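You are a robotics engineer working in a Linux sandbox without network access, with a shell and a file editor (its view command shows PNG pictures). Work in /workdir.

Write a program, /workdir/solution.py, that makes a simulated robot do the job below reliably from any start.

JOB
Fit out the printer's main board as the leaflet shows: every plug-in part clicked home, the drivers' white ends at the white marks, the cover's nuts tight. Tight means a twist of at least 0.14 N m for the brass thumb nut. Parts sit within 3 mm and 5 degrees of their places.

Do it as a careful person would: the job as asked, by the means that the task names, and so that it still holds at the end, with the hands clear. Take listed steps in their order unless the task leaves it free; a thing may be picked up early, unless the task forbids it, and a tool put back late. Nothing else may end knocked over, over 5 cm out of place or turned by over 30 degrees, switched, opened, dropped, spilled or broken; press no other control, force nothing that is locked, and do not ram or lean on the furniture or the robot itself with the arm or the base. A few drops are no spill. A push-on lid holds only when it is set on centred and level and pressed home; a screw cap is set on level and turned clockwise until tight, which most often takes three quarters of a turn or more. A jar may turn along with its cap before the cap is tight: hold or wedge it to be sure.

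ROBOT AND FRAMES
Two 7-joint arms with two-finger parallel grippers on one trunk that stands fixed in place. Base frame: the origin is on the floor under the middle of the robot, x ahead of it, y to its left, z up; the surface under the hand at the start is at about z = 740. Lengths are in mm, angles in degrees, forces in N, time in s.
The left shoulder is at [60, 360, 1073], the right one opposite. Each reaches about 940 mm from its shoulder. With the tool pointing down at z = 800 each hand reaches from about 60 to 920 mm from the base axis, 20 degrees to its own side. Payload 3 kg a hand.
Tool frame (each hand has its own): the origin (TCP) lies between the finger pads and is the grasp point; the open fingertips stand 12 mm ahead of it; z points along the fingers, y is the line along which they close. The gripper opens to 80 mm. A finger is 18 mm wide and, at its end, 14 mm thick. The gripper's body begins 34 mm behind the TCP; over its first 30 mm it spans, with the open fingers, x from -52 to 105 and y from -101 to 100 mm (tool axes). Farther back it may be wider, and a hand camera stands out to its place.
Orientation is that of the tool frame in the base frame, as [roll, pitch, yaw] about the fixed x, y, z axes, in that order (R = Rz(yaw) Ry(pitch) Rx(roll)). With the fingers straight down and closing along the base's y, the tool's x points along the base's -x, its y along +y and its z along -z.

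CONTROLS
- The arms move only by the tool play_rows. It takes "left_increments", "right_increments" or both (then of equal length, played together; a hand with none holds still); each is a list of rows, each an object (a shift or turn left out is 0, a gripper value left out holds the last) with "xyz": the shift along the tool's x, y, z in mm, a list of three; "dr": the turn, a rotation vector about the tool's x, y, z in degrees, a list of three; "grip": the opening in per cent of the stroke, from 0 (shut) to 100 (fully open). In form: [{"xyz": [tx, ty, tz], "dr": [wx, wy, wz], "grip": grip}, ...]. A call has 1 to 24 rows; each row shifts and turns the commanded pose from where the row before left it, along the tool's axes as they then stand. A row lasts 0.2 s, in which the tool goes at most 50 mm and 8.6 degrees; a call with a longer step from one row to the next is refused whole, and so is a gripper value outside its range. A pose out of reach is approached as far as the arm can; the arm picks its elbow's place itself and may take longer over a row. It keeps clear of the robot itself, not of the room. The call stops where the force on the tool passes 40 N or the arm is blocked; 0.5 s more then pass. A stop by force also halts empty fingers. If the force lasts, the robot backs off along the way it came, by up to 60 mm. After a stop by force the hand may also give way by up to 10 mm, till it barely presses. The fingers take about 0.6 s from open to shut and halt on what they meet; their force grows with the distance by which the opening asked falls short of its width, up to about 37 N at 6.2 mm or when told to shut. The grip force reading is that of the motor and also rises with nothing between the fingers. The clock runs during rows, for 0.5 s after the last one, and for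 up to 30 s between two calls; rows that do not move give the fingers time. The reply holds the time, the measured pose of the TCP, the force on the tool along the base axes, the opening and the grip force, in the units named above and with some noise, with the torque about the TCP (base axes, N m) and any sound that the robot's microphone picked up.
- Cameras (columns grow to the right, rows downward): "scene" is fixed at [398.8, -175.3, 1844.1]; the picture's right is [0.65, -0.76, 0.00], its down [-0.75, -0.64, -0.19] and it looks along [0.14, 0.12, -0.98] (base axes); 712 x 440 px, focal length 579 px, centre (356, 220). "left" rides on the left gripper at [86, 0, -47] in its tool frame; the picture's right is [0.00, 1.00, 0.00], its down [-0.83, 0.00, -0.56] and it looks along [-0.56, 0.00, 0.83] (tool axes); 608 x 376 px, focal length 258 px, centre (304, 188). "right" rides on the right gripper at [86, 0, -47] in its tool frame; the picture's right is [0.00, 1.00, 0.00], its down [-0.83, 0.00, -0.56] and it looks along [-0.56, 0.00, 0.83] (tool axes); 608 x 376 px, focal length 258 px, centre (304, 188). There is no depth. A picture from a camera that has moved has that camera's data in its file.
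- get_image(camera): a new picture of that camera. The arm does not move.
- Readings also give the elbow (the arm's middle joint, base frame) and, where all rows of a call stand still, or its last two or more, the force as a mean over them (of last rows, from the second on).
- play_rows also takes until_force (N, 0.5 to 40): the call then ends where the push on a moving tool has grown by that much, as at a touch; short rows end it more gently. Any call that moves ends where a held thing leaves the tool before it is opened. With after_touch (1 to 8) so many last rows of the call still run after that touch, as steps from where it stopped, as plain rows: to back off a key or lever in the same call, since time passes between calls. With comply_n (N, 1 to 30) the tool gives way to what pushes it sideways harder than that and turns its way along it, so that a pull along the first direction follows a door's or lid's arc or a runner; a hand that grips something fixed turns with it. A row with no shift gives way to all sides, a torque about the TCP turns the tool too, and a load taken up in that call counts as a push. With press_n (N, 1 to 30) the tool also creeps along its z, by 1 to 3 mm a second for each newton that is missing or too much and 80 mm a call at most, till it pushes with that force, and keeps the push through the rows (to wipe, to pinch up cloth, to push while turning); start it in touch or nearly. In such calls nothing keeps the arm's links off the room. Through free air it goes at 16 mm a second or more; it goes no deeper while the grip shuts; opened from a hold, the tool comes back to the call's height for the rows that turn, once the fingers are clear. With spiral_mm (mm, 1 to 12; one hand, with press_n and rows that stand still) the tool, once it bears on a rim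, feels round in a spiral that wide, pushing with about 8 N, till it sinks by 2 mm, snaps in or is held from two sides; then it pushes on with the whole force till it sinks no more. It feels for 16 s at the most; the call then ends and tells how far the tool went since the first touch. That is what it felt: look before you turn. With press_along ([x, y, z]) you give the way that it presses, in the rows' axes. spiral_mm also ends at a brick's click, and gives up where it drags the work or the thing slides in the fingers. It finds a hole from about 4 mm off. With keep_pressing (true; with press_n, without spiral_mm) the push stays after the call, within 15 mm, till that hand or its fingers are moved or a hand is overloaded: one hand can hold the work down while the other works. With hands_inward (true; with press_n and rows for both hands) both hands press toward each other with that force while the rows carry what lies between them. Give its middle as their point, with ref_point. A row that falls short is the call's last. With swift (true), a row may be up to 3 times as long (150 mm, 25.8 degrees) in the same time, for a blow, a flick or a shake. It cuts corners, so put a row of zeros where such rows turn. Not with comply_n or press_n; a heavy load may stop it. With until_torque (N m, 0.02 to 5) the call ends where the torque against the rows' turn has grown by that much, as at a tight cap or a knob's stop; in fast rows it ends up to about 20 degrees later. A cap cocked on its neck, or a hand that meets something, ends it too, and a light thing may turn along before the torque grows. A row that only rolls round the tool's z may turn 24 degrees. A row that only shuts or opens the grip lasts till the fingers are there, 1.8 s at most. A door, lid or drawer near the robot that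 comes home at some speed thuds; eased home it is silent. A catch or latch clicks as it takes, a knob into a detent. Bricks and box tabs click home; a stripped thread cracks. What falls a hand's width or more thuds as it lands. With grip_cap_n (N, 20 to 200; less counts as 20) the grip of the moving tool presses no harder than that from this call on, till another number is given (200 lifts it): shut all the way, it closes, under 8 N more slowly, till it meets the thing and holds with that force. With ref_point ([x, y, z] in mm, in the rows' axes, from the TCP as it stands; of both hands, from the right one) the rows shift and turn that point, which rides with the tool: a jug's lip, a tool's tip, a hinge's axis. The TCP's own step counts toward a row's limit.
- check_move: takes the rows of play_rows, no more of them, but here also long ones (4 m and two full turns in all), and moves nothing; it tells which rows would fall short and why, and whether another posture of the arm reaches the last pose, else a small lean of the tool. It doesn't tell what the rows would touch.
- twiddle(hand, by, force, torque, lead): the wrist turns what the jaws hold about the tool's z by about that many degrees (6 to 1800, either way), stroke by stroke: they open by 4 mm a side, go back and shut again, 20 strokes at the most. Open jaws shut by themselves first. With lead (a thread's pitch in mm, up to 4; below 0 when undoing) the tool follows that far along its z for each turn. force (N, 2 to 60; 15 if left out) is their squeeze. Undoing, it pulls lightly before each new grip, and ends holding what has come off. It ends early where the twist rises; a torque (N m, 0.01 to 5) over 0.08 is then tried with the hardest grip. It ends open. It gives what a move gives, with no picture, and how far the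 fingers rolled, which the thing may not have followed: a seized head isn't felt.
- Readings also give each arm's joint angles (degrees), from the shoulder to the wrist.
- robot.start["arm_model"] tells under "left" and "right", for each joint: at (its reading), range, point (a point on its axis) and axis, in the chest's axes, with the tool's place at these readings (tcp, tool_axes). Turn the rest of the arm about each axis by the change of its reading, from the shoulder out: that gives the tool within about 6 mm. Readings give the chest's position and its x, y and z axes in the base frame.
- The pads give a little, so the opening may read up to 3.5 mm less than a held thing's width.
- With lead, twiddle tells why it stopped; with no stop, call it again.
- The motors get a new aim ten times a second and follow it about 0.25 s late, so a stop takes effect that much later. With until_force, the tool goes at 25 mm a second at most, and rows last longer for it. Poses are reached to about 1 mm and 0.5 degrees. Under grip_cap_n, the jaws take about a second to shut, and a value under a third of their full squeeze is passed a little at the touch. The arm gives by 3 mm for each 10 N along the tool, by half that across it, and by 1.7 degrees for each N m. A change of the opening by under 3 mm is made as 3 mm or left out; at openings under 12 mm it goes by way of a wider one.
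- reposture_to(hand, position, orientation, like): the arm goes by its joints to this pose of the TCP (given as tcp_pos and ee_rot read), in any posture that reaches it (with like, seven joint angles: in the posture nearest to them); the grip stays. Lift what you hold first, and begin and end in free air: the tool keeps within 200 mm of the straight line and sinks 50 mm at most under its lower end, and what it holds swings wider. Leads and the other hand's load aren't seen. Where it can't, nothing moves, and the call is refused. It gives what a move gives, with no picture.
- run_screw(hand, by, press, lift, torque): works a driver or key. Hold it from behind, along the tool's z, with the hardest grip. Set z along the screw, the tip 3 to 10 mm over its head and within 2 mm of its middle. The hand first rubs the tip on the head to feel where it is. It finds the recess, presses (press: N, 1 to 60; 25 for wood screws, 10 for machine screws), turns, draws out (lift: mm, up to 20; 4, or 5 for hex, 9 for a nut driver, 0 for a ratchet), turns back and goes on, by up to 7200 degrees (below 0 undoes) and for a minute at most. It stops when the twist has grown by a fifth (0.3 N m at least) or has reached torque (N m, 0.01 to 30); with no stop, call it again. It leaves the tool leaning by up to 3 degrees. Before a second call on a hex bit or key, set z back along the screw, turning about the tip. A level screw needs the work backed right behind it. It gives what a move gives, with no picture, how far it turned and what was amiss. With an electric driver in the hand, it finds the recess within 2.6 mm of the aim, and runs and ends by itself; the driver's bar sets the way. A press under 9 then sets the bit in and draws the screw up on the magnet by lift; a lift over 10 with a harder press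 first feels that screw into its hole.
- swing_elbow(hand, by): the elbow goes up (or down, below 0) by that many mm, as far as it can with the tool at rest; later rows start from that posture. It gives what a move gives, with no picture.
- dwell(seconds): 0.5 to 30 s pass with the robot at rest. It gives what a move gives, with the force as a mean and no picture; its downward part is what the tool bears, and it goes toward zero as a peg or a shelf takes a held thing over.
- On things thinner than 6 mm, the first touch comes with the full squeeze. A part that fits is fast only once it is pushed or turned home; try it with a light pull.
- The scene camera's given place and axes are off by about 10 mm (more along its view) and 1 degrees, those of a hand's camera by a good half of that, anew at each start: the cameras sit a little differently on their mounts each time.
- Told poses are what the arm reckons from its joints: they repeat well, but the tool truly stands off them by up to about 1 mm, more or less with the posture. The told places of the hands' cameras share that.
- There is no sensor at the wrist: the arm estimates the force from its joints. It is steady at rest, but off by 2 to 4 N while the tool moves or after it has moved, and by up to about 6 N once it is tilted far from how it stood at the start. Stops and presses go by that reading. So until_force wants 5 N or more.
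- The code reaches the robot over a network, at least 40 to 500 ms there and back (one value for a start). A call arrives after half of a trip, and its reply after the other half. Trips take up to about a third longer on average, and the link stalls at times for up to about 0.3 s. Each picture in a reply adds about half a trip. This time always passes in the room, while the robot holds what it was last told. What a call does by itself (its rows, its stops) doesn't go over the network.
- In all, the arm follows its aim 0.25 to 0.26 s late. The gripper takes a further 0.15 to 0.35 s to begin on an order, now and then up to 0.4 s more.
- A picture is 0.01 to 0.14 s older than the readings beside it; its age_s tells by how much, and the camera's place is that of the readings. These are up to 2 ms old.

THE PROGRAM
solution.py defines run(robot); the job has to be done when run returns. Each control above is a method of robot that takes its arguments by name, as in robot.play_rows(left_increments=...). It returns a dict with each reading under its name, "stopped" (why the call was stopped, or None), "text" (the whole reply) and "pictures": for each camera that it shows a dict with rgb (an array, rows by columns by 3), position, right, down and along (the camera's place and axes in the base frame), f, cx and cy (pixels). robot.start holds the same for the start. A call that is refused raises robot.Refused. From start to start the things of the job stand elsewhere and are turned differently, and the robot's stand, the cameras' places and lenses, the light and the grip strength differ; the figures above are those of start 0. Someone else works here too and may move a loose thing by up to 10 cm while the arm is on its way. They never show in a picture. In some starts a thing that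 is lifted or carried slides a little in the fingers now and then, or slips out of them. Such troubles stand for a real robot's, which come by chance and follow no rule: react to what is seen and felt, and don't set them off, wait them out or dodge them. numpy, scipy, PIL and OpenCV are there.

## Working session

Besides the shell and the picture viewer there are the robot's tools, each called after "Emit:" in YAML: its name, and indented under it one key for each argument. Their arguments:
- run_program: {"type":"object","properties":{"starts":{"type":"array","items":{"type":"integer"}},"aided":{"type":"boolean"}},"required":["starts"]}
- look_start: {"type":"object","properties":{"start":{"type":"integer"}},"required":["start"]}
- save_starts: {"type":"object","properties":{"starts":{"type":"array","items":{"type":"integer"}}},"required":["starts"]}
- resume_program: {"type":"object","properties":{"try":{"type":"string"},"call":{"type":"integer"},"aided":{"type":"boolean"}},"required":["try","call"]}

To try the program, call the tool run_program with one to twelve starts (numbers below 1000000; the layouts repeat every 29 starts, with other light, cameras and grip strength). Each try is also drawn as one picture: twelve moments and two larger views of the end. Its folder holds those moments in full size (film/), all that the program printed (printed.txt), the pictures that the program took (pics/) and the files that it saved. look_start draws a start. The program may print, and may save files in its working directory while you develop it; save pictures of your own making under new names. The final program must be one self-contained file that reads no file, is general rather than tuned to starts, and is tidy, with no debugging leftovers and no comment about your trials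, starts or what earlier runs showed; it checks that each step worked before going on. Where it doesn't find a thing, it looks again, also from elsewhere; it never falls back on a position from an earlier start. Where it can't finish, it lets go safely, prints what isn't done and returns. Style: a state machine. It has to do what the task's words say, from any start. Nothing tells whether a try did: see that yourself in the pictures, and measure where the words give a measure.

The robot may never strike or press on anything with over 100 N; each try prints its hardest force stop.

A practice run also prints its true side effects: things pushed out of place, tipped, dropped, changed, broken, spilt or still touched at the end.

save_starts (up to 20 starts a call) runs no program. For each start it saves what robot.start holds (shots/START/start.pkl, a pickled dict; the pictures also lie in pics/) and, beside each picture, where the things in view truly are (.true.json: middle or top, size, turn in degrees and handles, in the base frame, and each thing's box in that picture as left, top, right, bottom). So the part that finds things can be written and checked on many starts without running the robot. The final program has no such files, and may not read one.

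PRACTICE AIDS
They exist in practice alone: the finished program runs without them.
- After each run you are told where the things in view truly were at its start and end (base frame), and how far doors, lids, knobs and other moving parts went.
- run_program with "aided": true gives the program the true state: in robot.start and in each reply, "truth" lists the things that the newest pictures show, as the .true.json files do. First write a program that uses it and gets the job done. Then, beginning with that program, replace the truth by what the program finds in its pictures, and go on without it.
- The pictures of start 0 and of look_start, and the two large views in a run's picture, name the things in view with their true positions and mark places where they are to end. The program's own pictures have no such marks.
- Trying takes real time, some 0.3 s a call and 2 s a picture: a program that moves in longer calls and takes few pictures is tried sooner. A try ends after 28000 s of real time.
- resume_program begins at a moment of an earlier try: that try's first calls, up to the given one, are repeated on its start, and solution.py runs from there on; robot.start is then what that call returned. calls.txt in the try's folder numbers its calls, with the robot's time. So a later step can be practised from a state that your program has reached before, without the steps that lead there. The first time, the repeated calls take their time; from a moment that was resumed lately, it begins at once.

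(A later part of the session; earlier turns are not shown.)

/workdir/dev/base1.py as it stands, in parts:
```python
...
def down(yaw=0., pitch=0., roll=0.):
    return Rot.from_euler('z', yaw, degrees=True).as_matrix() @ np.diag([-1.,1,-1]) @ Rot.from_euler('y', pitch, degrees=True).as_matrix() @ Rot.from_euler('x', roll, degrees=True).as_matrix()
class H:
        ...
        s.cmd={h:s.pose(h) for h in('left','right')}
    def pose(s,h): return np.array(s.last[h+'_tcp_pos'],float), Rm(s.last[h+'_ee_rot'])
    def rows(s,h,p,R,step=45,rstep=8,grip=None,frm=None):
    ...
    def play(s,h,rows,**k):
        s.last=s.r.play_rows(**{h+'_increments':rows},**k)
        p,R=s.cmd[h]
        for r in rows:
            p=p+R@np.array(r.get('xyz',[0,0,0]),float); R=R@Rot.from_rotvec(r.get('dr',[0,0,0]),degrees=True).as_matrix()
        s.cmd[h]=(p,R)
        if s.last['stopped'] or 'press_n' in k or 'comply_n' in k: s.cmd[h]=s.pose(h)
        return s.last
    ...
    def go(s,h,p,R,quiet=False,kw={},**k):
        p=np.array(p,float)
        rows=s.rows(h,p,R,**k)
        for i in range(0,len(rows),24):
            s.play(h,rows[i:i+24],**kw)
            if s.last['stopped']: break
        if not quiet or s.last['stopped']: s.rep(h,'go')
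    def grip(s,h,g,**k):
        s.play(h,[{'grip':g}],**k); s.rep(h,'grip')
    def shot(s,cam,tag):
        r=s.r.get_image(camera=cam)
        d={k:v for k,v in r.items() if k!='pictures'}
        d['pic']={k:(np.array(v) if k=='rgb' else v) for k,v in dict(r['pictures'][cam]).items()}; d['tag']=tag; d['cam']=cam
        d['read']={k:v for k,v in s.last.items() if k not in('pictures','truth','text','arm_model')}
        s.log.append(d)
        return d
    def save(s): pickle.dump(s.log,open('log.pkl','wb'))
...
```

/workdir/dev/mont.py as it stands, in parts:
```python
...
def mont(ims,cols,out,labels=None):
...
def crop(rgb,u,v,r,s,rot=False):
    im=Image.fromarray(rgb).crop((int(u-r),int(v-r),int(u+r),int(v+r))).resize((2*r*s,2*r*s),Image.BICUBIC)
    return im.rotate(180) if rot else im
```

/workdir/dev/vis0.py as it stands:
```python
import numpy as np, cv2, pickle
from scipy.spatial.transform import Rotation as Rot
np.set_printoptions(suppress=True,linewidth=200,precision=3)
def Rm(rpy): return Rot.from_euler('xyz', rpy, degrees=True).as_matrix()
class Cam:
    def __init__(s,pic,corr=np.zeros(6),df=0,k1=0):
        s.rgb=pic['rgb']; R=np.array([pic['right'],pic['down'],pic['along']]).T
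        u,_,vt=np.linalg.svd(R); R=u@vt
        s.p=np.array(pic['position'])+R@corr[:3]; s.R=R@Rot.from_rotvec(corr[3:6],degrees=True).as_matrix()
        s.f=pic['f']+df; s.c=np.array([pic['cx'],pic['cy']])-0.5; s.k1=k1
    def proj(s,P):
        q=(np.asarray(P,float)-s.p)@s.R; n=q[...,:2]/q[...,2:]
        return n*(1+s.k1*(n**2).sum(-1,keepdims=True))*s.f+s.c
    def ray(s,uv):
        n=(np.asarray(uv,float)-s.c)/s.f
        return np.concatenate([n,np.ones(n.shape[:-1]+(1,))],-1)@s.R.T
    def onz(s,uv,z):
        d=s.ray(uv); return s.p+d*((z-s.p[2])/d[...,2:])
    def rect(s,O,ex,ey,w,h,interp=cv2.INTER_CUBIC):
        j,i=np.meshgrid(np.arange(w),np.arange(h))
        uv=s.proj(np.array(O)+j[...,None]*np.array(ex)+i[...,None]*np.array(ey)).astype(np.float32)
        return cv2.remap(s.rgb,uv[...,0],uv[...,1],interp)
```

View /workdir/tmp/a.png

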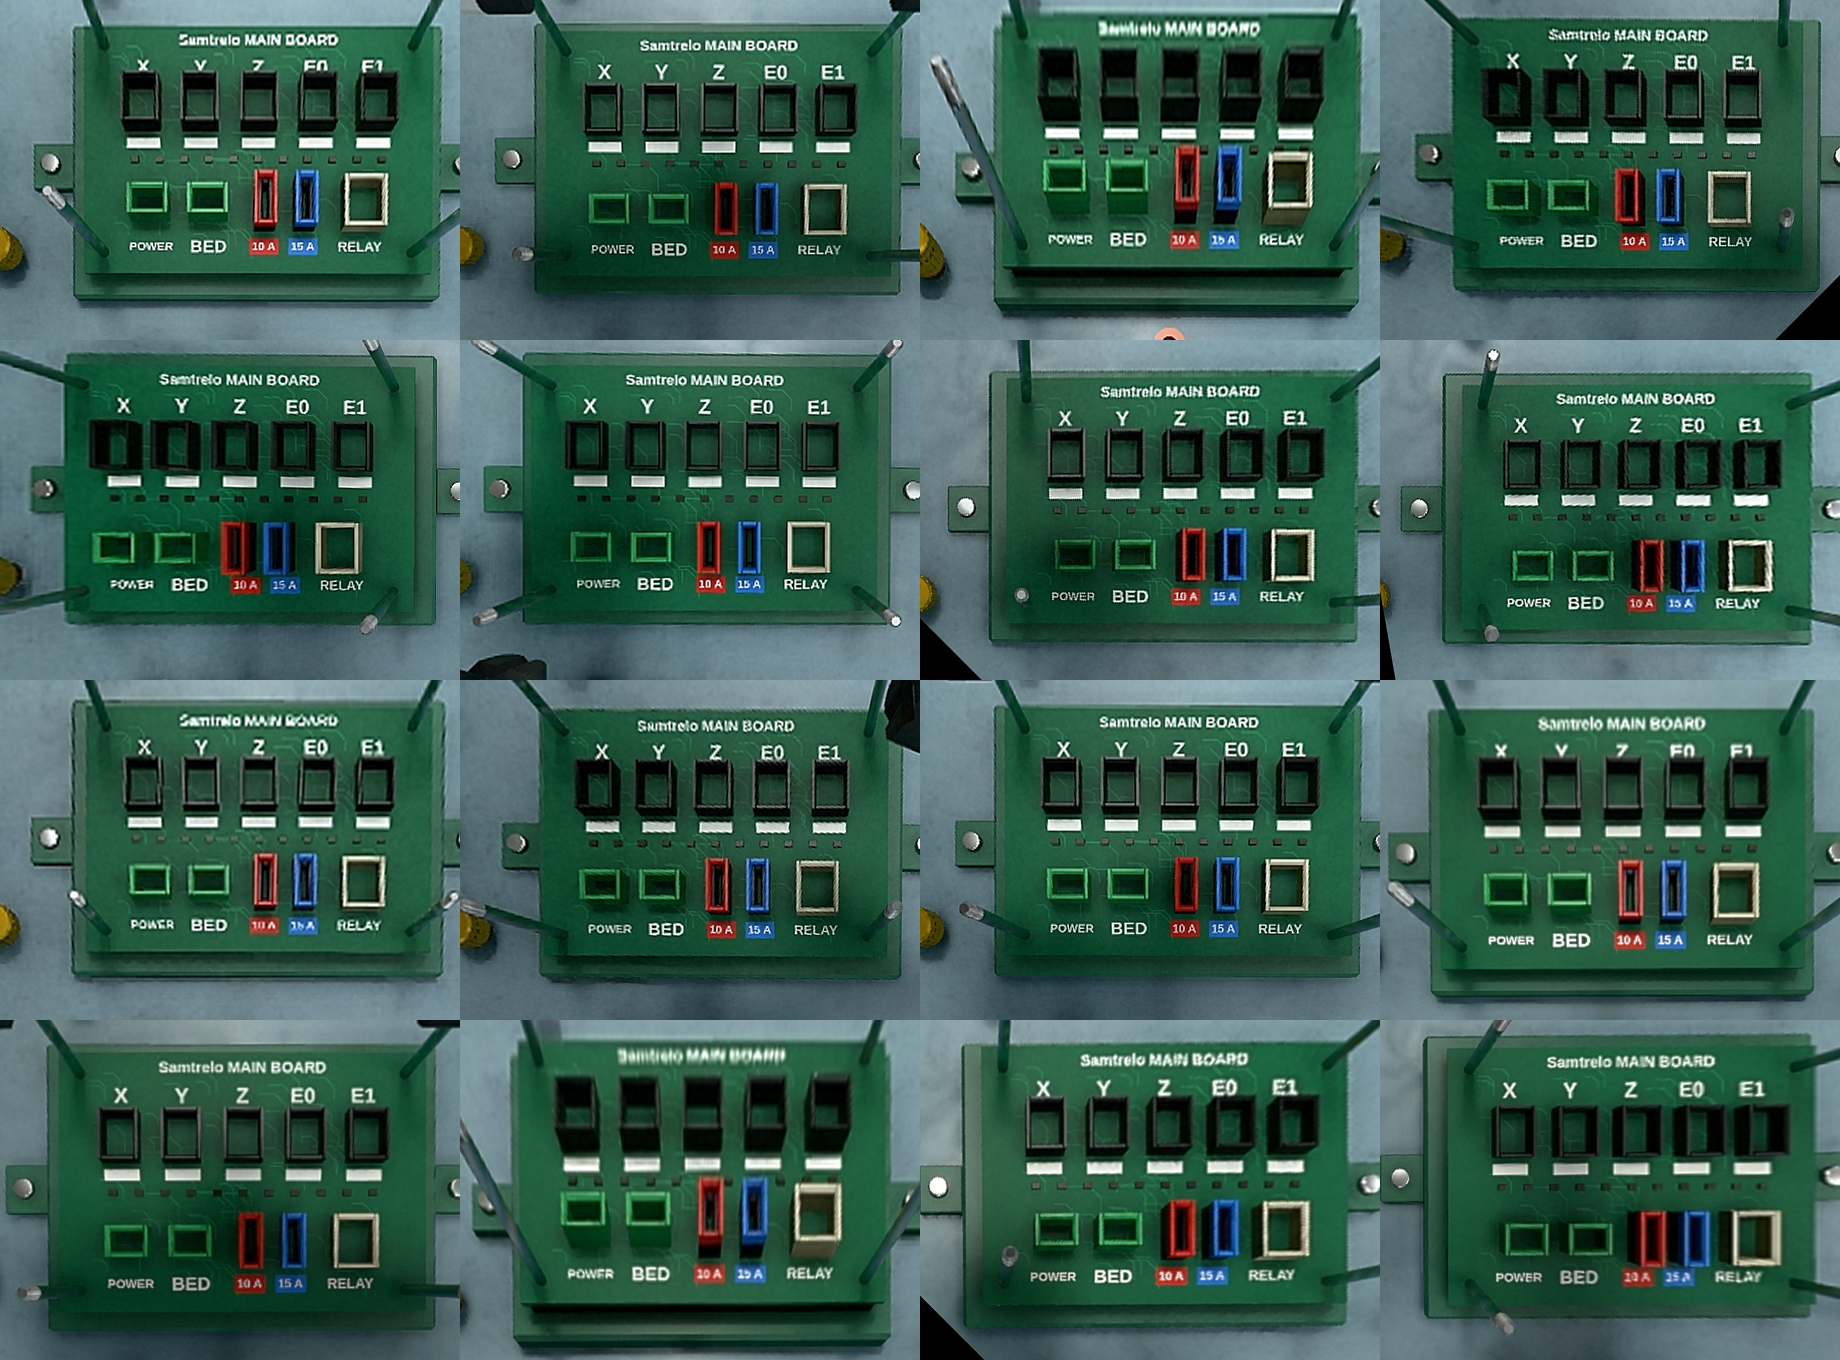

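```bash
cd /workdir; cat > dev/ba0.py <<'EOF'
import sys; sys.path.insert(0,'dev')
from vis0 import *; from mont import *
from scipy.optimize import least_squares
L=pickle.load(open('runs/005_start0/log.pkl','rb'))[:17]
def tcp_pic(d):
    h=d['cam'];p=np.array(d['read'][h+'_tcp_pos']);R=Rm(d['read'][h+'_ee_rot'])
    q=dict(d['pic']); q['position']=p+R@np.array([86,0,-47.]); q['right']=R[:,1]; q['down']=R@np.array([-.8259,0,-.5638]); q['along']=R@np.array([-.5638,0,.8259]); return q
S=.25; Z=756
O=np.array([625+85,-112+115,Z]); ex=np.array([0,-S,0]); ey=np.array([-S,0,0])
def g(im): return cv2.GaussianBlur(im.min(2).astype(np.float32),(0,0),1.5)
ref=5
# patch centres in the 0.5 mm picture of view 5 and half sizes
P=[(190,40,35,9),(250,40,22,9),(305,40,22,9),(130,65,14,10),(186,65,14,10),(243,65,14,10),(302,65,14,10),(358,65,14,10),(138,243,26,9),(195,243,22,10),(250,243,14,8),(288,243,14,8),(346,243,26,9)]+[(131+57*i,141,20,7) for i in range(5)]
c5=Cam(L[ref]['pic'])
X=np.array([c5.onz(c5.proj(np.array([710-.5*v,3-.5*u,752])),Z) for u,v,_,_ in P])
corr={'left':np.zeros(6),'right':np.zeros(6)}
def patch(c,x,w,h): return g(c.rect(x-ex*w-ey*h,ex,ey,2*w+1,2*h+1))
def match(rad):
    obs=[]
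    c5=Cam(L[ref]['pic'],corr['right'])
    for i,d in enumerate(L):
        c=Cam(d['pic'],corr[d['cam']])
        for j,(u,v,w,h) in enumerate(P):
            x5=c5.onz(uv5[j],X[j,2])
            T=patch(c5,x5,2*w,2*h); I=patch(c,X[j],2*w+rad,2*h+rad)
            m=cv2.matchTemplate(I,T,cv2.TM_CCOEFF_NORMED); _,mx,_,(a,b)=cv2.minMaxLoc(m)
            if mx<.85 or min(a,b)==0 or max(a,b)==2*rad: continue
            a2=a+.5*(m[b,a-1]-m[b,a+1])/(m[b,a-1]-2*mx+m[b,a+1]); b2=b+.5*(m[b-1,a]-m[b+1,a])/(m[b-1,a]-2*mx+m[b+1,a])
            obs.append((i,j,*c.proj(X[j]+ex*(a2-rad)+ey*(b2-rad))))
    return np.array(obs)
uv5=c5.proj(X)
def solve(obs,pics,extra=False,free=False):
    def un(x): return {'right':x[:6],'left':x[6:12]},x[12:14],x[14:14+3*len(P)].reshape(-1,3)
    def res(x):
        cr,e,XX=un(x); r=[]
        for i,d in enumerate(L):
            o=obs[obs[:,0]==i]; cc=cr[d['cam']]+(x[14+3*len(P):].reshape(-1,6)[i] if free else 0)
            r.append((Cam(pics[i],cc,e[0],e[1]).proj(XX[o[:,1].astype(int)])-o[:,2:]).ravel())
        r.append(e*(1e-3 if extra else 1e3))
        if free: r.append((x[14+3*len(P):].reshape(-1,6)*np.array([.3,.3,.3,1.5,1.5,1.5])).ravel())
        return np.concatenate(r)
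    x0=np.r_[corr['right'],corr['left'],0,0,X.ravel(),np.zeros(6*len(L) if free else 0)]
    s=least_squares(res,x0,loss='soft_l1',f_scale=.5)
    print('n',len(obs),'rms',np.sqrt(np.mean(s.fun[:2*len(obs)]**2)),'med',np.median(abs(s.fun[:2*len(obs)])),s.x[:14])
    return un(s.x)+(s.x[14+3*len(P):].reshape(-1,6),)
for rad in (60,16,8):
    obs=match(rad); corr,e,X,_=solve(obs,[d['pic'] for d in L])
print(X)
solve(obs,[d['pic'] for d in L],True)
print('tcp based'); solve(obs,[tcp_pic(d) for d in L])
print('free'); a=solve(obs,[d['pic'] for d in L],True,True); print(a[3])
a=solve(obs,[d['pic'] for d in L],False,True); print(a[2])
pickle.dump(a,open('tmp/ba0.pkl','wb'))
EOF
python3 dev/ba0.py
```

```text
n 278 rms 0.6242348132274651 med 0.3308289737026797 [ 5.483  1.211 -8.02   0.649 -0.086  0.23   0.898  5.262  2.877  0.799 -0.963  0.164 -0.     0.   ]
n 286 rms 0.6226048400816039 med 0.3386881091582836 [ 5.504  1.246 -8.168  0.66  -0.088  0.208  1.084  5.08   2.733  0.753 -1.02   0.153 -0.     0.   ]
n 286 rms 0.6224370553832673 med 0.33801326356081063 [ 5.503  1.247 -8.162  0.66  -0.088  0.209  1.077  5.074  2.743  0.751 -1.018  0.154 -0.     0.   ]
[[ 685.566  -93.558  756.514]
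 [ 685.544 -123.951  756.606]
 [ 685.596 -151.897  756.596]
 [ 672.948  -63.203  756.488]
 [ 672.887  -91.522  756.525]
 [ 672.841 -120.391  756.702]
 [ 672.87  -150.387  756.701]
 [ 672.928 -178.817  756.725]
 [ 582.741  -66.735  756.862]
 [ 582.631  -95.655  756.969]
 [ 582.449 -123.568  756.933]
 [ 582.435 -142.887  756.987]
 [ 582.224 -172.433  757.188]
 [ 634.361  -63.471  756.634]
 [ 634.423  -92.252  756.754]
 [ 634.464 -121.197  756.883]
 [ 634.209 -150.028  756.903]
 [ 634.254 -179.117  757.03 ]]
n 286 rms 0.6002000306323697 med 0.32773977581578606 [  5.501   1.452  -5.597   0.753  -0.024   0.145   0.378   5.204   5.446   0.788  -0.854   0.128 -13.139  -0.029]
tcp based
n 286 rms 0.1786786428620318 med 0.11168126285342339 [ 4.056  0.528 -1.497  0.511  0.194 -0.131 -1.426  2.55   9.021  0.322 -0.381  0.094  0.    -0.   ]
free
n 286 rms 0.050705891266379324 med 0.02723234381737427 [ 4.447  0.115 -1.34   0.458  0.175  0.05  -0.768  3.226 10.449  0.369 -0.47   0.243 -0.279 -0.001]
[[-0.061 -0.026 -0.108 -0.004 -0.009  0.04 ]
 [ 0.282 -0.151 -0.456 -0.005  0.012  0.003]
 [ 0.089  0.003 -0.031  0.035 -0.033 -0.001]
 [ 0.248 -0.068 -0.178  0.011  0.011 -0.016]
 [-0.003  0.437  0.402 -0.042  0.07  -0.093]
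 [ 0.216  0.431  0.315 -0.062  0.065 -0.056]
 [-0.356 -0.242  0.038  0.008 -0.062  0.104]
 [-0.524  0.401  0.24  -0.015 -0.053  0.063]
 [-0.151 -0.397 -0.196  0.065  0.025 -0.026]
 [-0.062 -0.197 -0.067 -0.012 -0.018 -0.027]
 [ 0.302 -0.168  0.042  0.022 -0.007  0.01 ]
 [-0.365  0.237  0.199  0.001 -0.039 -0.025]
 [-0.528  0.355 -0.032 -0.05  -0.026 -0.035]
 [-0.522 -0.282  0.459  0.045 -0.011  0.003]
 [-0.158  0.3    0.065 -0.021 -0.053  0.076]
 [ 0.834 -0.427 -0.363  0.027  0.076 -0.026]
 [ 0.867 -0.186 -0.325 -0.001  0.055  0.008]]
n 286 rms 0.05068595984302593 med 0.027611341411713397 [ 4.451  0.095 -1.38   0.452  0.173  0.05  -0.769  3.208 10.41   0.364 -0.47   0.245 -0.    -0.   ]
[[ 683.196  -93.924  756.45 ]
 [ 683.244 -123.303  756.481]
 [ 683.322 -150.304  756.49 ]
 [ 670.891  -64.647  756.47 ]
 [ 670.902  -91.994  756.448]
 [ 670.983 -119.853  756.463]
 [ 671.083 -148.869  756.419]
 [ 671.211 -176.354  756.419]
 [ 583.698  -68.359  756.329]
 [ 583.692  -96.321  756.351]
 [ 583.622 -123.335  756.252]
 [ 583.684 -142.026  756.245]
 [ 583.608 -170.582  756.285]
 [ 633.574  -65.024  756.382]
 [ 633.781  -92.85   756.378]
 [ 633.902 -120.841  756.454]
 [ 633.786 -148.731  756.375]
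 [ 633.942 -176.849  756.4  ]]
```

```bash
cd /workdir; cat > dev/cams0.py <<'EOF'
import sys; sys.path.insert(0,'dev')
from vis0 import *; from mont import *
def tcp_pic(d):
    h=d['cam'];p=np.array(d['read'][h+'_tcp_pos']);R=Rm(d['read'][h+'_ee_rot'])
    q=dict(d['pic']); q['position']=p+R@np.array([86,0,-47.]); q['right']=R[:,1]; q['down']=R@np.array([-.8259,0,-.5638]); q['along']=R@np.array([-.5638,0,.8259]); return q
L=pickle.load(open('runs/005_start0/log.pkl','rb'))[:17]
corr,e,X,per=pickle.load(open('tmp/ba0.pkl','rb'))
C=[Cam(tcp_pic(d),corr[d['cam']]+per[i]) for i,d in enumerate(L)]
BO=np.array([630.,-120.86,756.4]); BR=Rot.from_euler('z',0.15,degrees=True).as_matrix()
def ortho(c,z,x0,x1,y0,y1,s):
    return c.rect(BO+BR@np.array([x1,y1,z]),BR@[0,-s,0],BR@[-s,0,0],int((y1-y0)/s),int((x1-x0)/s))
def grid(im,x0,x1,y0,y1,s,step=10):
    im=np.ascontiguousarray(im)
    for x in range(int(np.ceil(x0/step))*step,int(x1)+1,step):
        v=int(round((x1-x)/s)); cv2.line(im,(0,v),(12,v),(255,255,0)); cv2.putText(im,str(x),(14,v+4),0,.4,(255,255,0))
        for y in range(int(np.ceil(y0/step))*step,int(y1)+1,step): cv2.circle(im,(int(round((y1-y)/s)),v),1,(255,0,255),-1)
    for y in range(int(np.ceil(y0/step))*step,int(y1)+1,step):
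        u=int(round((y1-y)/s)); cv2.line(im,(u,0),(u,12),(255,255,0)); cv2.putText(im,str(y),(u-10,24),0,.4,(255,255,0))
    return im
EOF
python3 -c "
import sys; sys.path.insert(0,'dev')
from cams0 import *
a=(-80,80,-120,120,.15)
im=np.median([ortho(C[i],0,*a) for i in (1,5,6,7,9,10,12,16)],0).astype(np.uint8)
Image.fromarray(grid(im,*a)).save('tmp/a.png')
im=Image.fromarray(L[10]['pic']['rgb']).rotate(180).crop((170,110,440,250)); im.resize((im.width*6,im.height*6),Image.BICUBIC).save('tmp/b.png')
"
```

```text
(no output)
```

View /workdir/tmp/a.png

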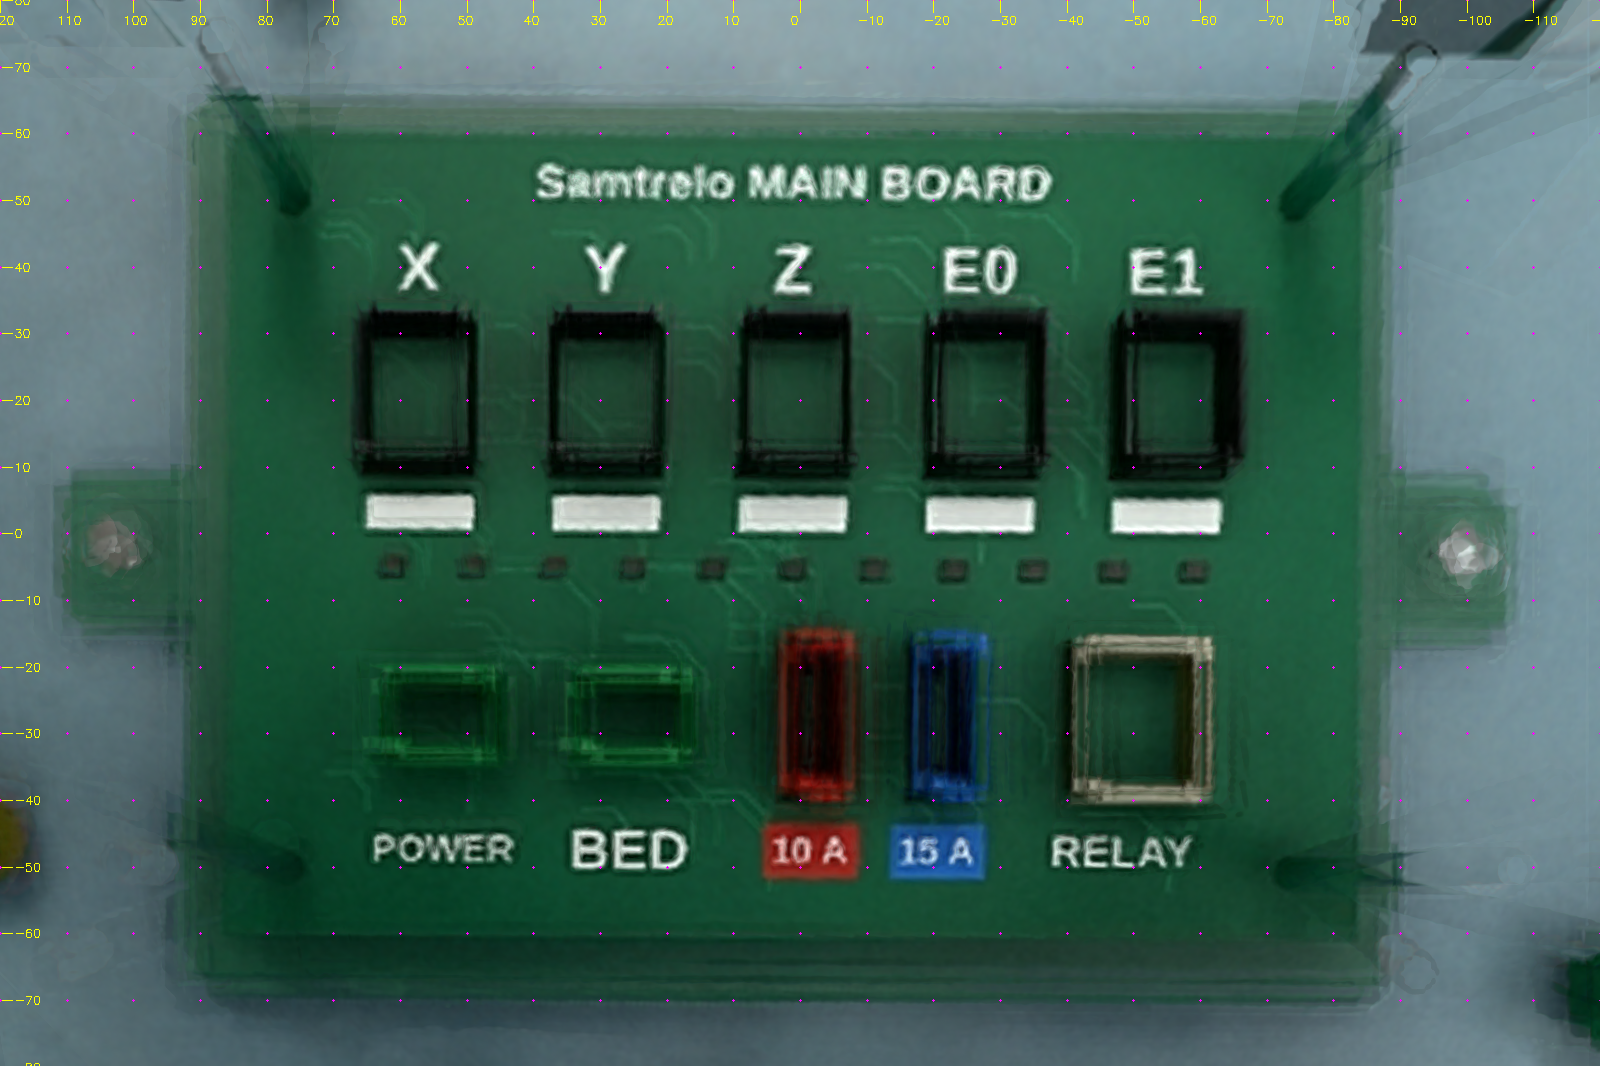

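View /workdir/tmp/b.png

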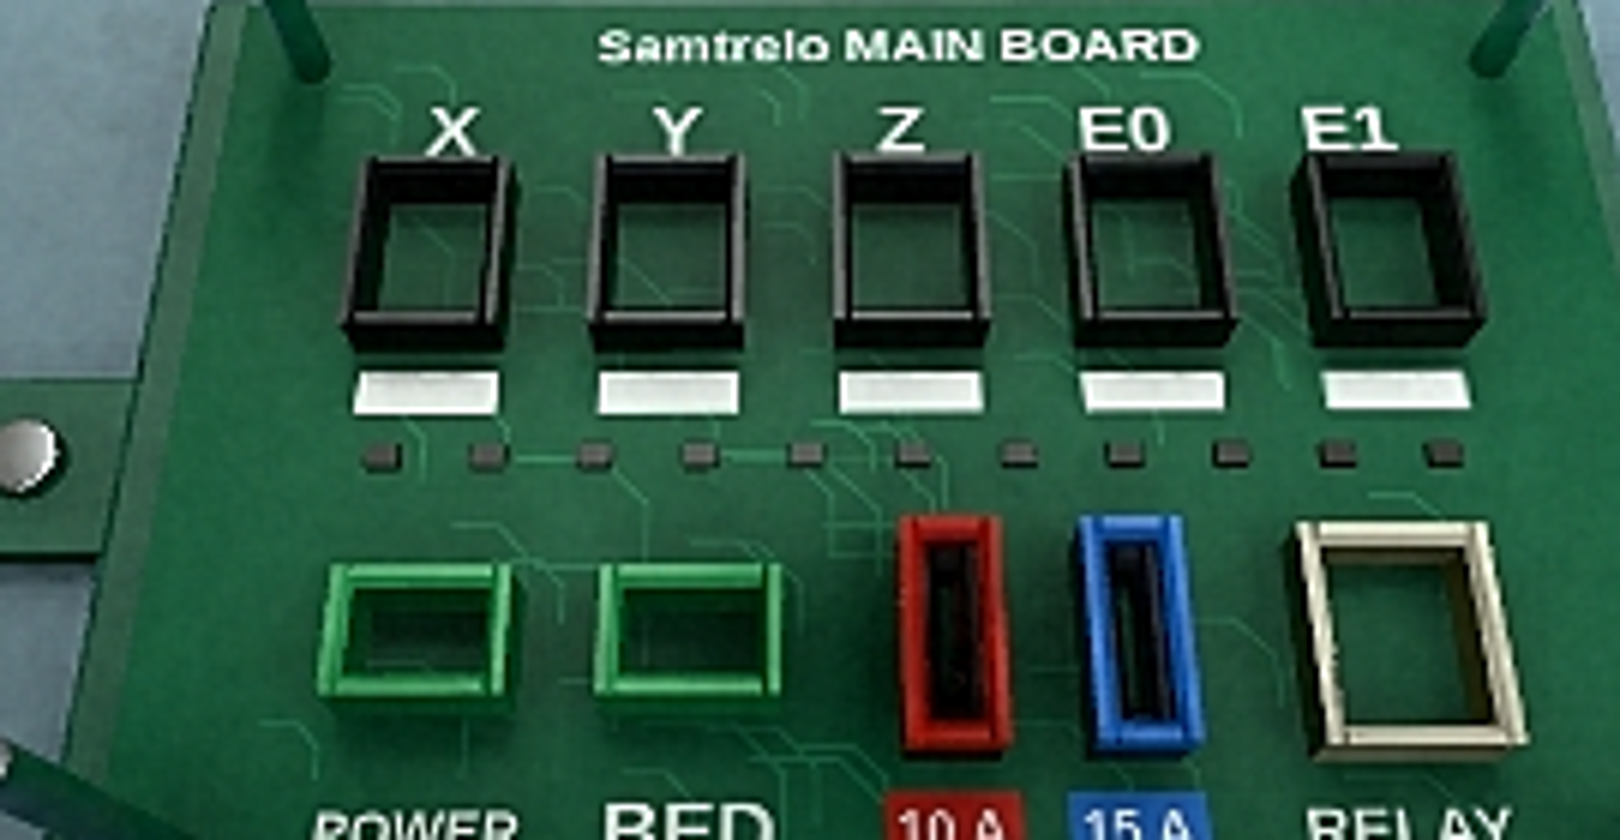

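```bash
cd /workdir; python3 - <<'EOF'
import re
s=open('dev/cams0.py').read()
s=s.replace("BO=np.array([630.,-120.86,756.4]); BR=Rot.from_euler('z',0.15,","BO=np.array([629.8,-119.8,756.4]); BR=Rot.from_euler('z',-0.23,")
open('dev/cams0.py','w').write(s)
EOF
python3 -c "
import sys; sys.path.insert(0,'dev')
from cams0 import *
ims=[];lab=[]
for z in (5,6,7,8,9,10,11,12):
    a=(-44,-10,-66,68,.15)
    im=np.median([ortho(C[i],z,*a) for i in (0,1,3,4,5,6,7,9,10,12,15,16)],0).astype(np.uint8)
    ims.append(grid(im,*a)); lab.append(z)
mont(ims,2,'tmp/a.png',lab)
ims=[];lab=[]
for z in (4,5,6,7,8,9):
    a=(0,36,-66,68,.15)
    im=np.median([ortho(C[i],z,*a) for i in (0,1,3,4,5,6,7,9,10,12,15,16)],0)
    im=(255*(im/255)**.6).astype(np.uint8)
    ims.append(grid(im,*a)); lab.append(z)
mont(ims,2,'tmp/b.png',lab)
"
```

```text
(no output)
```

View /workdir/tmp/a.png

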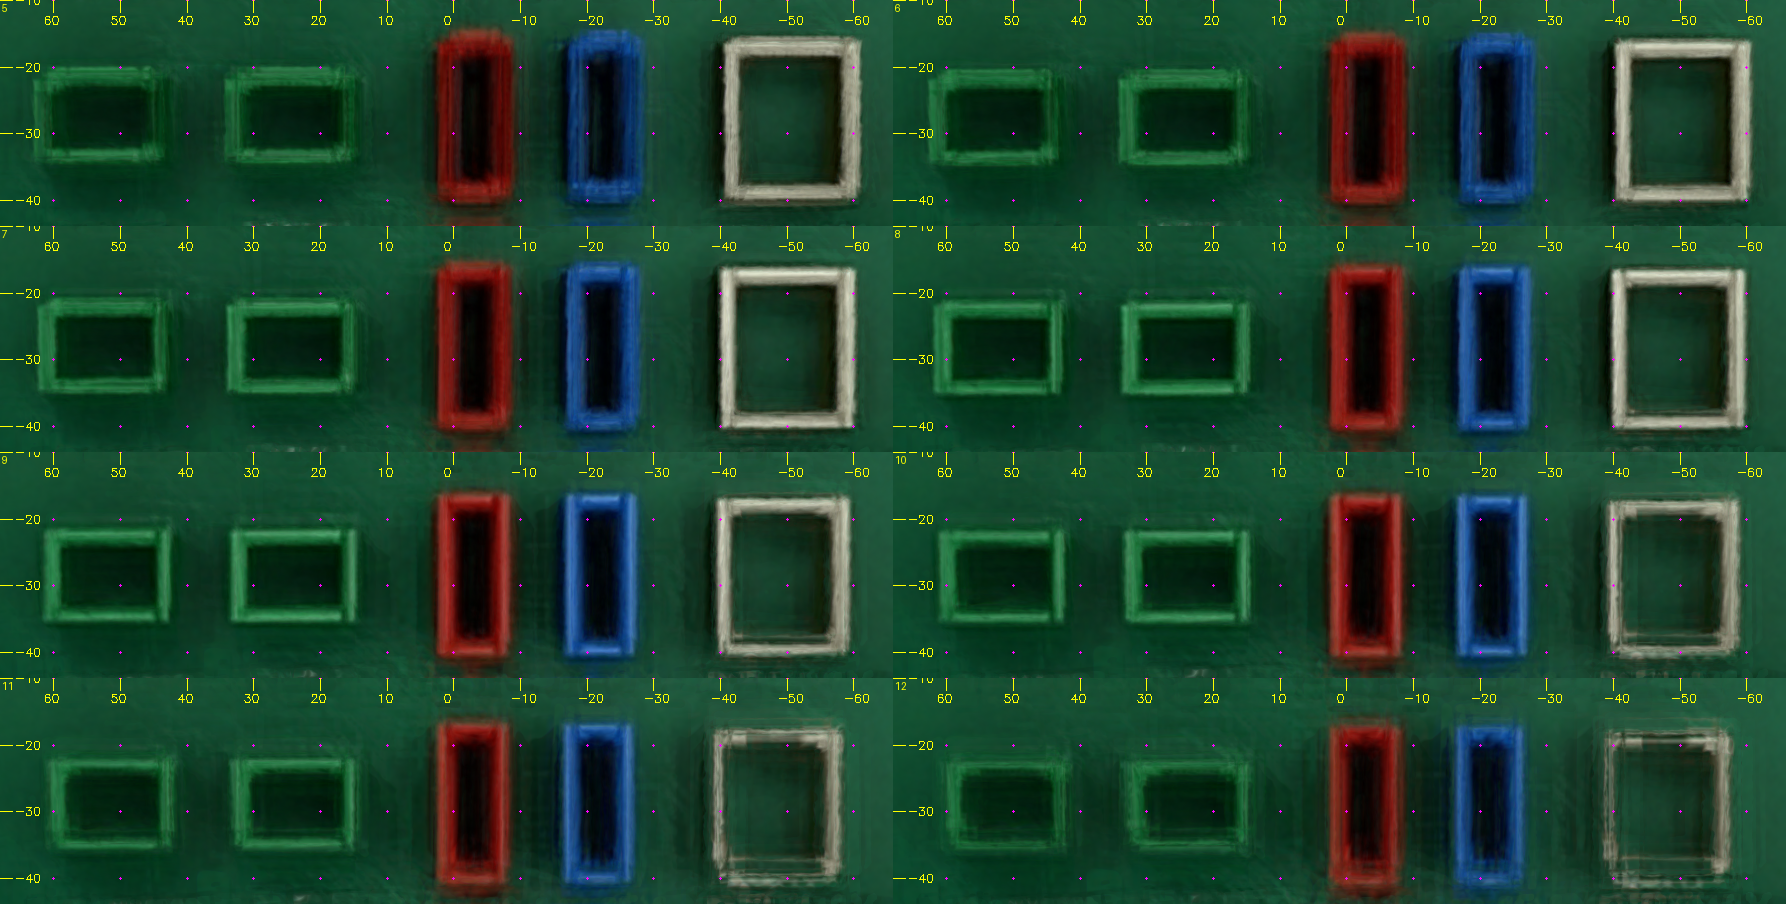

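View /workdir/tmp/b.png

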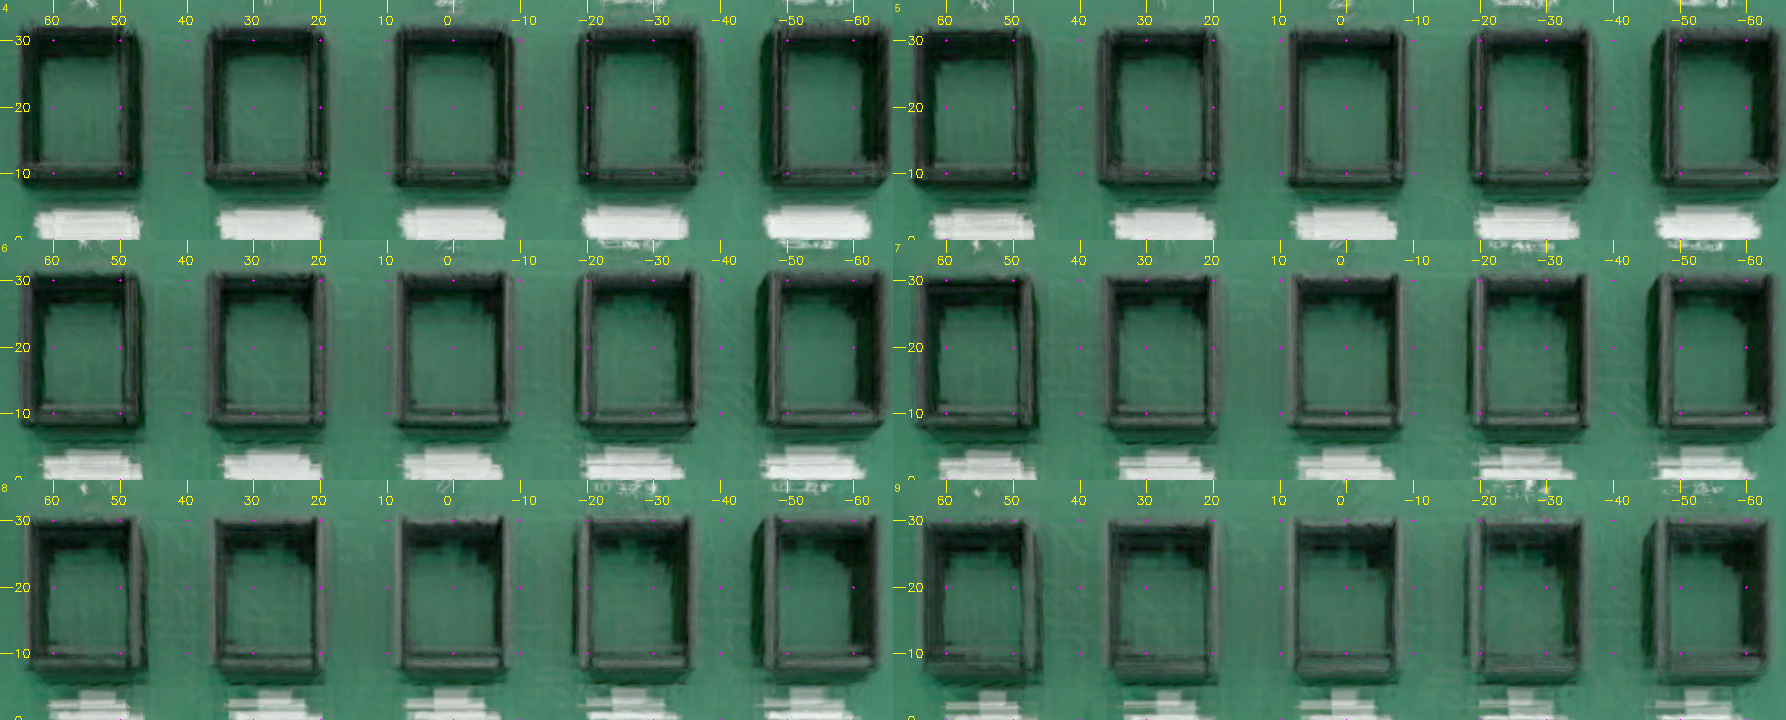

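```bash
cd /workdir; sed -i 's/BO=np.array(\[629.8,-119.8,756.4\])/BO=np.array([629.45,-119.8,756.4])/' dev/cams0.py; python3 -c "
import sys; sys.path.insert(0,'dev')
from cams0 import *
ims=[]
for i in (0,2,3,4,13,11):
  for sx,sy in ((-1,1),(-1,-1),(1,-1)):
    c=C[i]; P=BO+BR@np.array([50*sx,75*sy,0])
    # vertical plane through the post facing the camera
    d=P-c.p; d[2]=0; d/=np.linalg.norm(d); ex=np.array([d[1],-d[0],0]); s=.1
    im=np.ascontiguousarray(c.rect(P+[0,0,65]-ex*5,ex*s,[0,0,-s],100,700))
    for z in range(0,66,5): cv2.line(im,(0,int((65-z)/s)),(8,int((65-z)/s)),(255,255,0)); cv2.putText(im,str(z),(8,int((65-z)/s)+4),0,.35,(255,255,0))
    ims.append(im)
mont(ims,18,'tmp/a.png')
"
cat > dev/base2.py <<'EOF'
def frame(z,x):
    z=np.array(z,float); z/=np.linalg.norm(z); x=np.array(x,float); x-=z*(x@z); x/=np.linalg.norm(x); return np.array([x,np.cross(z,x),z]).T
EOF
sed -i "s/if s.last\['stopped'\] or 'press_n' in k or 'comply_n' in k: s.cmd\[h\]=s.pose(h)/if s.last['stopped'] or 'press_n' in k or 'comply_n' in k or 'out of reach' in s.last['text']: s.cmd[h]=s.pose(h)/" dev/base1.py
cat dev/base1.py dev/base2.py > solution.py; cat >> solution.py <<'EOF'
def run(robot):
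    h=H(robot)
    h.go('left',[500,130,1000],down(0))
    h.go('right',[500,-150,1030],down(90,0))
    h.go('right',[500,-60,1120],down(90,-56))
    for yaw,p in ((-90,[500,110,1000]),(0,[500,160,1000]),(-180,[500,160,1000]),(-270+45,[500,160,1000])):
        h.go('left',p,down(yaw/2+1e-3)) if yaw==-180 else None
        h.go('left',p,down(yaw))
        h.shot('right','hand')
    h.go('left',[500,160,1000],down(-135))
    h.go('left',[500,60,1000],down(-90))
    h.grip('left',25)
    h.shot('right','hand')
    h.shot('left','hand')
    h.grip('left',0)
    h.shot('right','hand')
    h.shot('left','hand')
    r=robot.check_move(left_increments=[{'xyz':[0,0,100]},{'xyz':[0,600,0]},{'dr':[0,0,-170]}]); print(r)
    r=robot.check_move(left_increments=[{'xyz':[0,0,100]}]); print(r)
    r=robot.check_move(left_increments=[{'xyz':[-200,0,-100]}]); print(r)
    r=robot.check_move(left_increments=[{'dr':[0,0,170]}]); print(r)
    h.save()
EOF
```

```text
(no output)
```

Emit:
run_program:
  starts: [0]

```text
start 0: the program ran to its end; ended at 30 s after 24 calls; force stops 0; side effects: none; picture: runs/006_start0/film.png
truly, at the start (base frame, mm): spacer sleeve middle [739.0, -41.0, 760.0], turned -103.0 degrees; spacer sleeve middle [814.0, 14.0, 760.0], turned -5.0 degrees; spacer sleeve middle [444.0, -50.0, 760.0], turned 152.0 degrees; spacer sleeve middle [517.0, -114.0, 760.0], turned -98.0 degrees; fan cover middle [710.0, -392.0, 752.0], turned 63.0 degrees; motor driver middle [375.0, 191.0, 751.0], turned 35.0 degrees; motor driver middle [648.0, 139.0, 751.0], turned -103.0 degrees; motor driver middle [644.0, 84.0, 751.0], turned 100.0 degrees; motor driver middle [484.0, -19.0, 751.0], turned 89.0 degrees; motor driver middle [519.0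, -65.0, 751.0], turned 22.0 degrees; terminal block middle [519.0, -426.0, 751.0], turned 171.0 degrees; terminal block middle [561.0, -252.0, 751.0], turned 0.0 degrees; red fuse middle [513.0, 241.0, 743.0], turned 0.0 degrees; blue fuse middle [787.0, -88.0, 743.0], turned -93.0 degrees; yellow relay middle [481.0, -138.0, 753.0], turned 2.0 degrees; brass thumb nut middle [512.0, 133.0, 748.0], turned 129.0 degrees
truly, at the end (base frame, mm): spacer sleeve middle [739.0, -41.0, 760.0], turned -103.0 degrees; spacer sleeve middle [814.0, 14.0, 760.0], turned -5.0 degrees; spacer sleeve middle [444.0, -50.0, 760.0], turned 152.0 degrees; spacer sleeve middle [517.0, -114.0, 760.0], turned -98.0 degrees; fan cover middle [710.0, -392.0, 752.0], turned 63.0 degrees; motor driver middle [648.0, 139.0, 751.0], turned -103.0 degrees; motor driver middle [644.0, 84.0, 751.0], turned 100.0 degrees; motor driver middle [484.0, -19.0, 751.0], turned 89.0 degrees; motor driver middle [519.0, -65.0, 751.0], turned 22.0 degrees; terminal block middle [519.0, -426.0, 751.0], turned 171.0 degrees; terminal block middle [561.0, -252.0, 751.0], turned 0.0 degrees; blue fuse middle [787.0, -88.0, 743.0], turned -93.0 degrees; yellow relay middle [481.0, -138.0, 753.0], turned 2.0 degrees; brass thumb nut middle [512.0, 133.0, 748.0], turned 129.0 degrees; brass thumb nut middle [591.0, 56.0, 748.0], turned -88.0 degrees; brass thumb nut middle [585.0, 12.0, 748.0], turned -91.0 degrees
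-150.  1030.5] err [0.4 0.  0.5] [-0.1 -0.2 -0.2] F [-0.1, -0.2, 1.9] T [0.01, 0.07, 0.04] gap 80.1 0.1 
go right t 6.6 at [ 500.3  -60.  1120.8] err [0.3 0.  0.8] [ 0.15 -0.1  -0.17] F [-0.4, -2.4, -0.5] T [0.15, -0.07, 0.03] gap 80.1 0.0 
go left t 9.6 at [ 499.9  110.  1000.5] err [-0.1  0.   0.5] [0.1 0.2 0.5] F [2.2, -0.3, -1.0] T [0.06, 0.3, 0.09] gap 80.1 0.0 
go left t 12.8 at [ 500.   159.7 1000.3] err [ 0.  -0.3  0.3] [-0.1  0.2 -0.3] F [2.2, 0.2, -0.1] T [0.15, 0.11, 0.17] gap 80.1 0.0 
go left t 16.0 at [ 500.   159.7 1000.2] err [ 0.  -0.3  0.2] [0.1 0.1 0.1] F [-0.3, 0.8, -1.9] T [0.03, -0.13, 0.22] gap 80.1 0.2 
go left t 19.1 at [ 500.   159.6 1000. ] err [ 0.  -0.4  0. ] [0.1 0.2 0.2] F [-1.4, 1.3, -0.6] T [-0.13, -0.14, 0.19] gap 80.1 0.0 
go left t 21.1 at [499.8 159.5 999.8] err [-0.2 -0.5 -0.2] [ 0.1 -0.1  0.2] F [0.7, 0.7, -2.1] T [-0.26, -0.09, 0.3] gap 80.1 0.0 
go left t 24.3 at [499.9 159.8 999.9] err [-0.1 -0.2 -0.1] [ 0.1 -0.  -0. ] F [0.3, 1.2, -1.2] T [-0.05, -0.18, 0.25] gap 80.1 0.0 
go left t 26.1 at [ 500.2   60.3 1000. ] err [0.2 0.3 0. ] [ 0.   0.1 -0.2] F [0.6, 1.3, -0.3] T [-0.2, -0.02, 0.13] gap 80.1 0.1 
grip left t 27.6 at [500.2  60.5 999.9] err [ 0.2  0.5 -0.1] [-0.   0.  -0.1] F [0.3, 1.4, 0.2] T [-0.2, -0.03, 0.12] gap 20.5 0.1 
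grip left t 29.2 at [500.2  60.5 999.9] err [ 0.2  0.5 -0.1] [-0.   0.  -0.1] F [0.3, 1.5, 0.2] T [-0.2, -0.03, 0.12] gap 0.0 25.3 
{'stopped': None, 'text': 'left hand would fall short: row 2, 3 (row 2: the arm is stretched; short by 291.0 mm and 0.0 degrees; no clear posture reaches the last pose from here)', 'left hand would fall short': 'row 2, 3 (row 2: the arm is stretched; short by 291.0 mm and 0.0 degrees; no clear posture reaches the last pose from here)', 'pictures': {}}
{'stopped': None, 'text': 'every row is in reach', 'every row is in reach': '', 'pictures': {}}
{'stopped': None, 'text': 'left hand would fall short: row 1 (row 1: the arm would meet the other arm; short by 52.0 mm and 0.0 degrees; no clear posture reaches the last pose from here; it does with the tool turned by [-15.0, 0.0, 0.0] degrees about the base axes)', 'left hand would fall short': 'row 1 (row 1: the arm would meet the other arm; short by 52.0 mm and 0.0 degrees; no clear posture reaches the last pose from here; it does with the tool turned by [-15.0, 0.0, 0.0] degrees about the base axes)', 'pictures': {}}
{'stopped': None, 'text': 'every row is in reach', 'every row is in reach': '', 'pictures': {}}
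```

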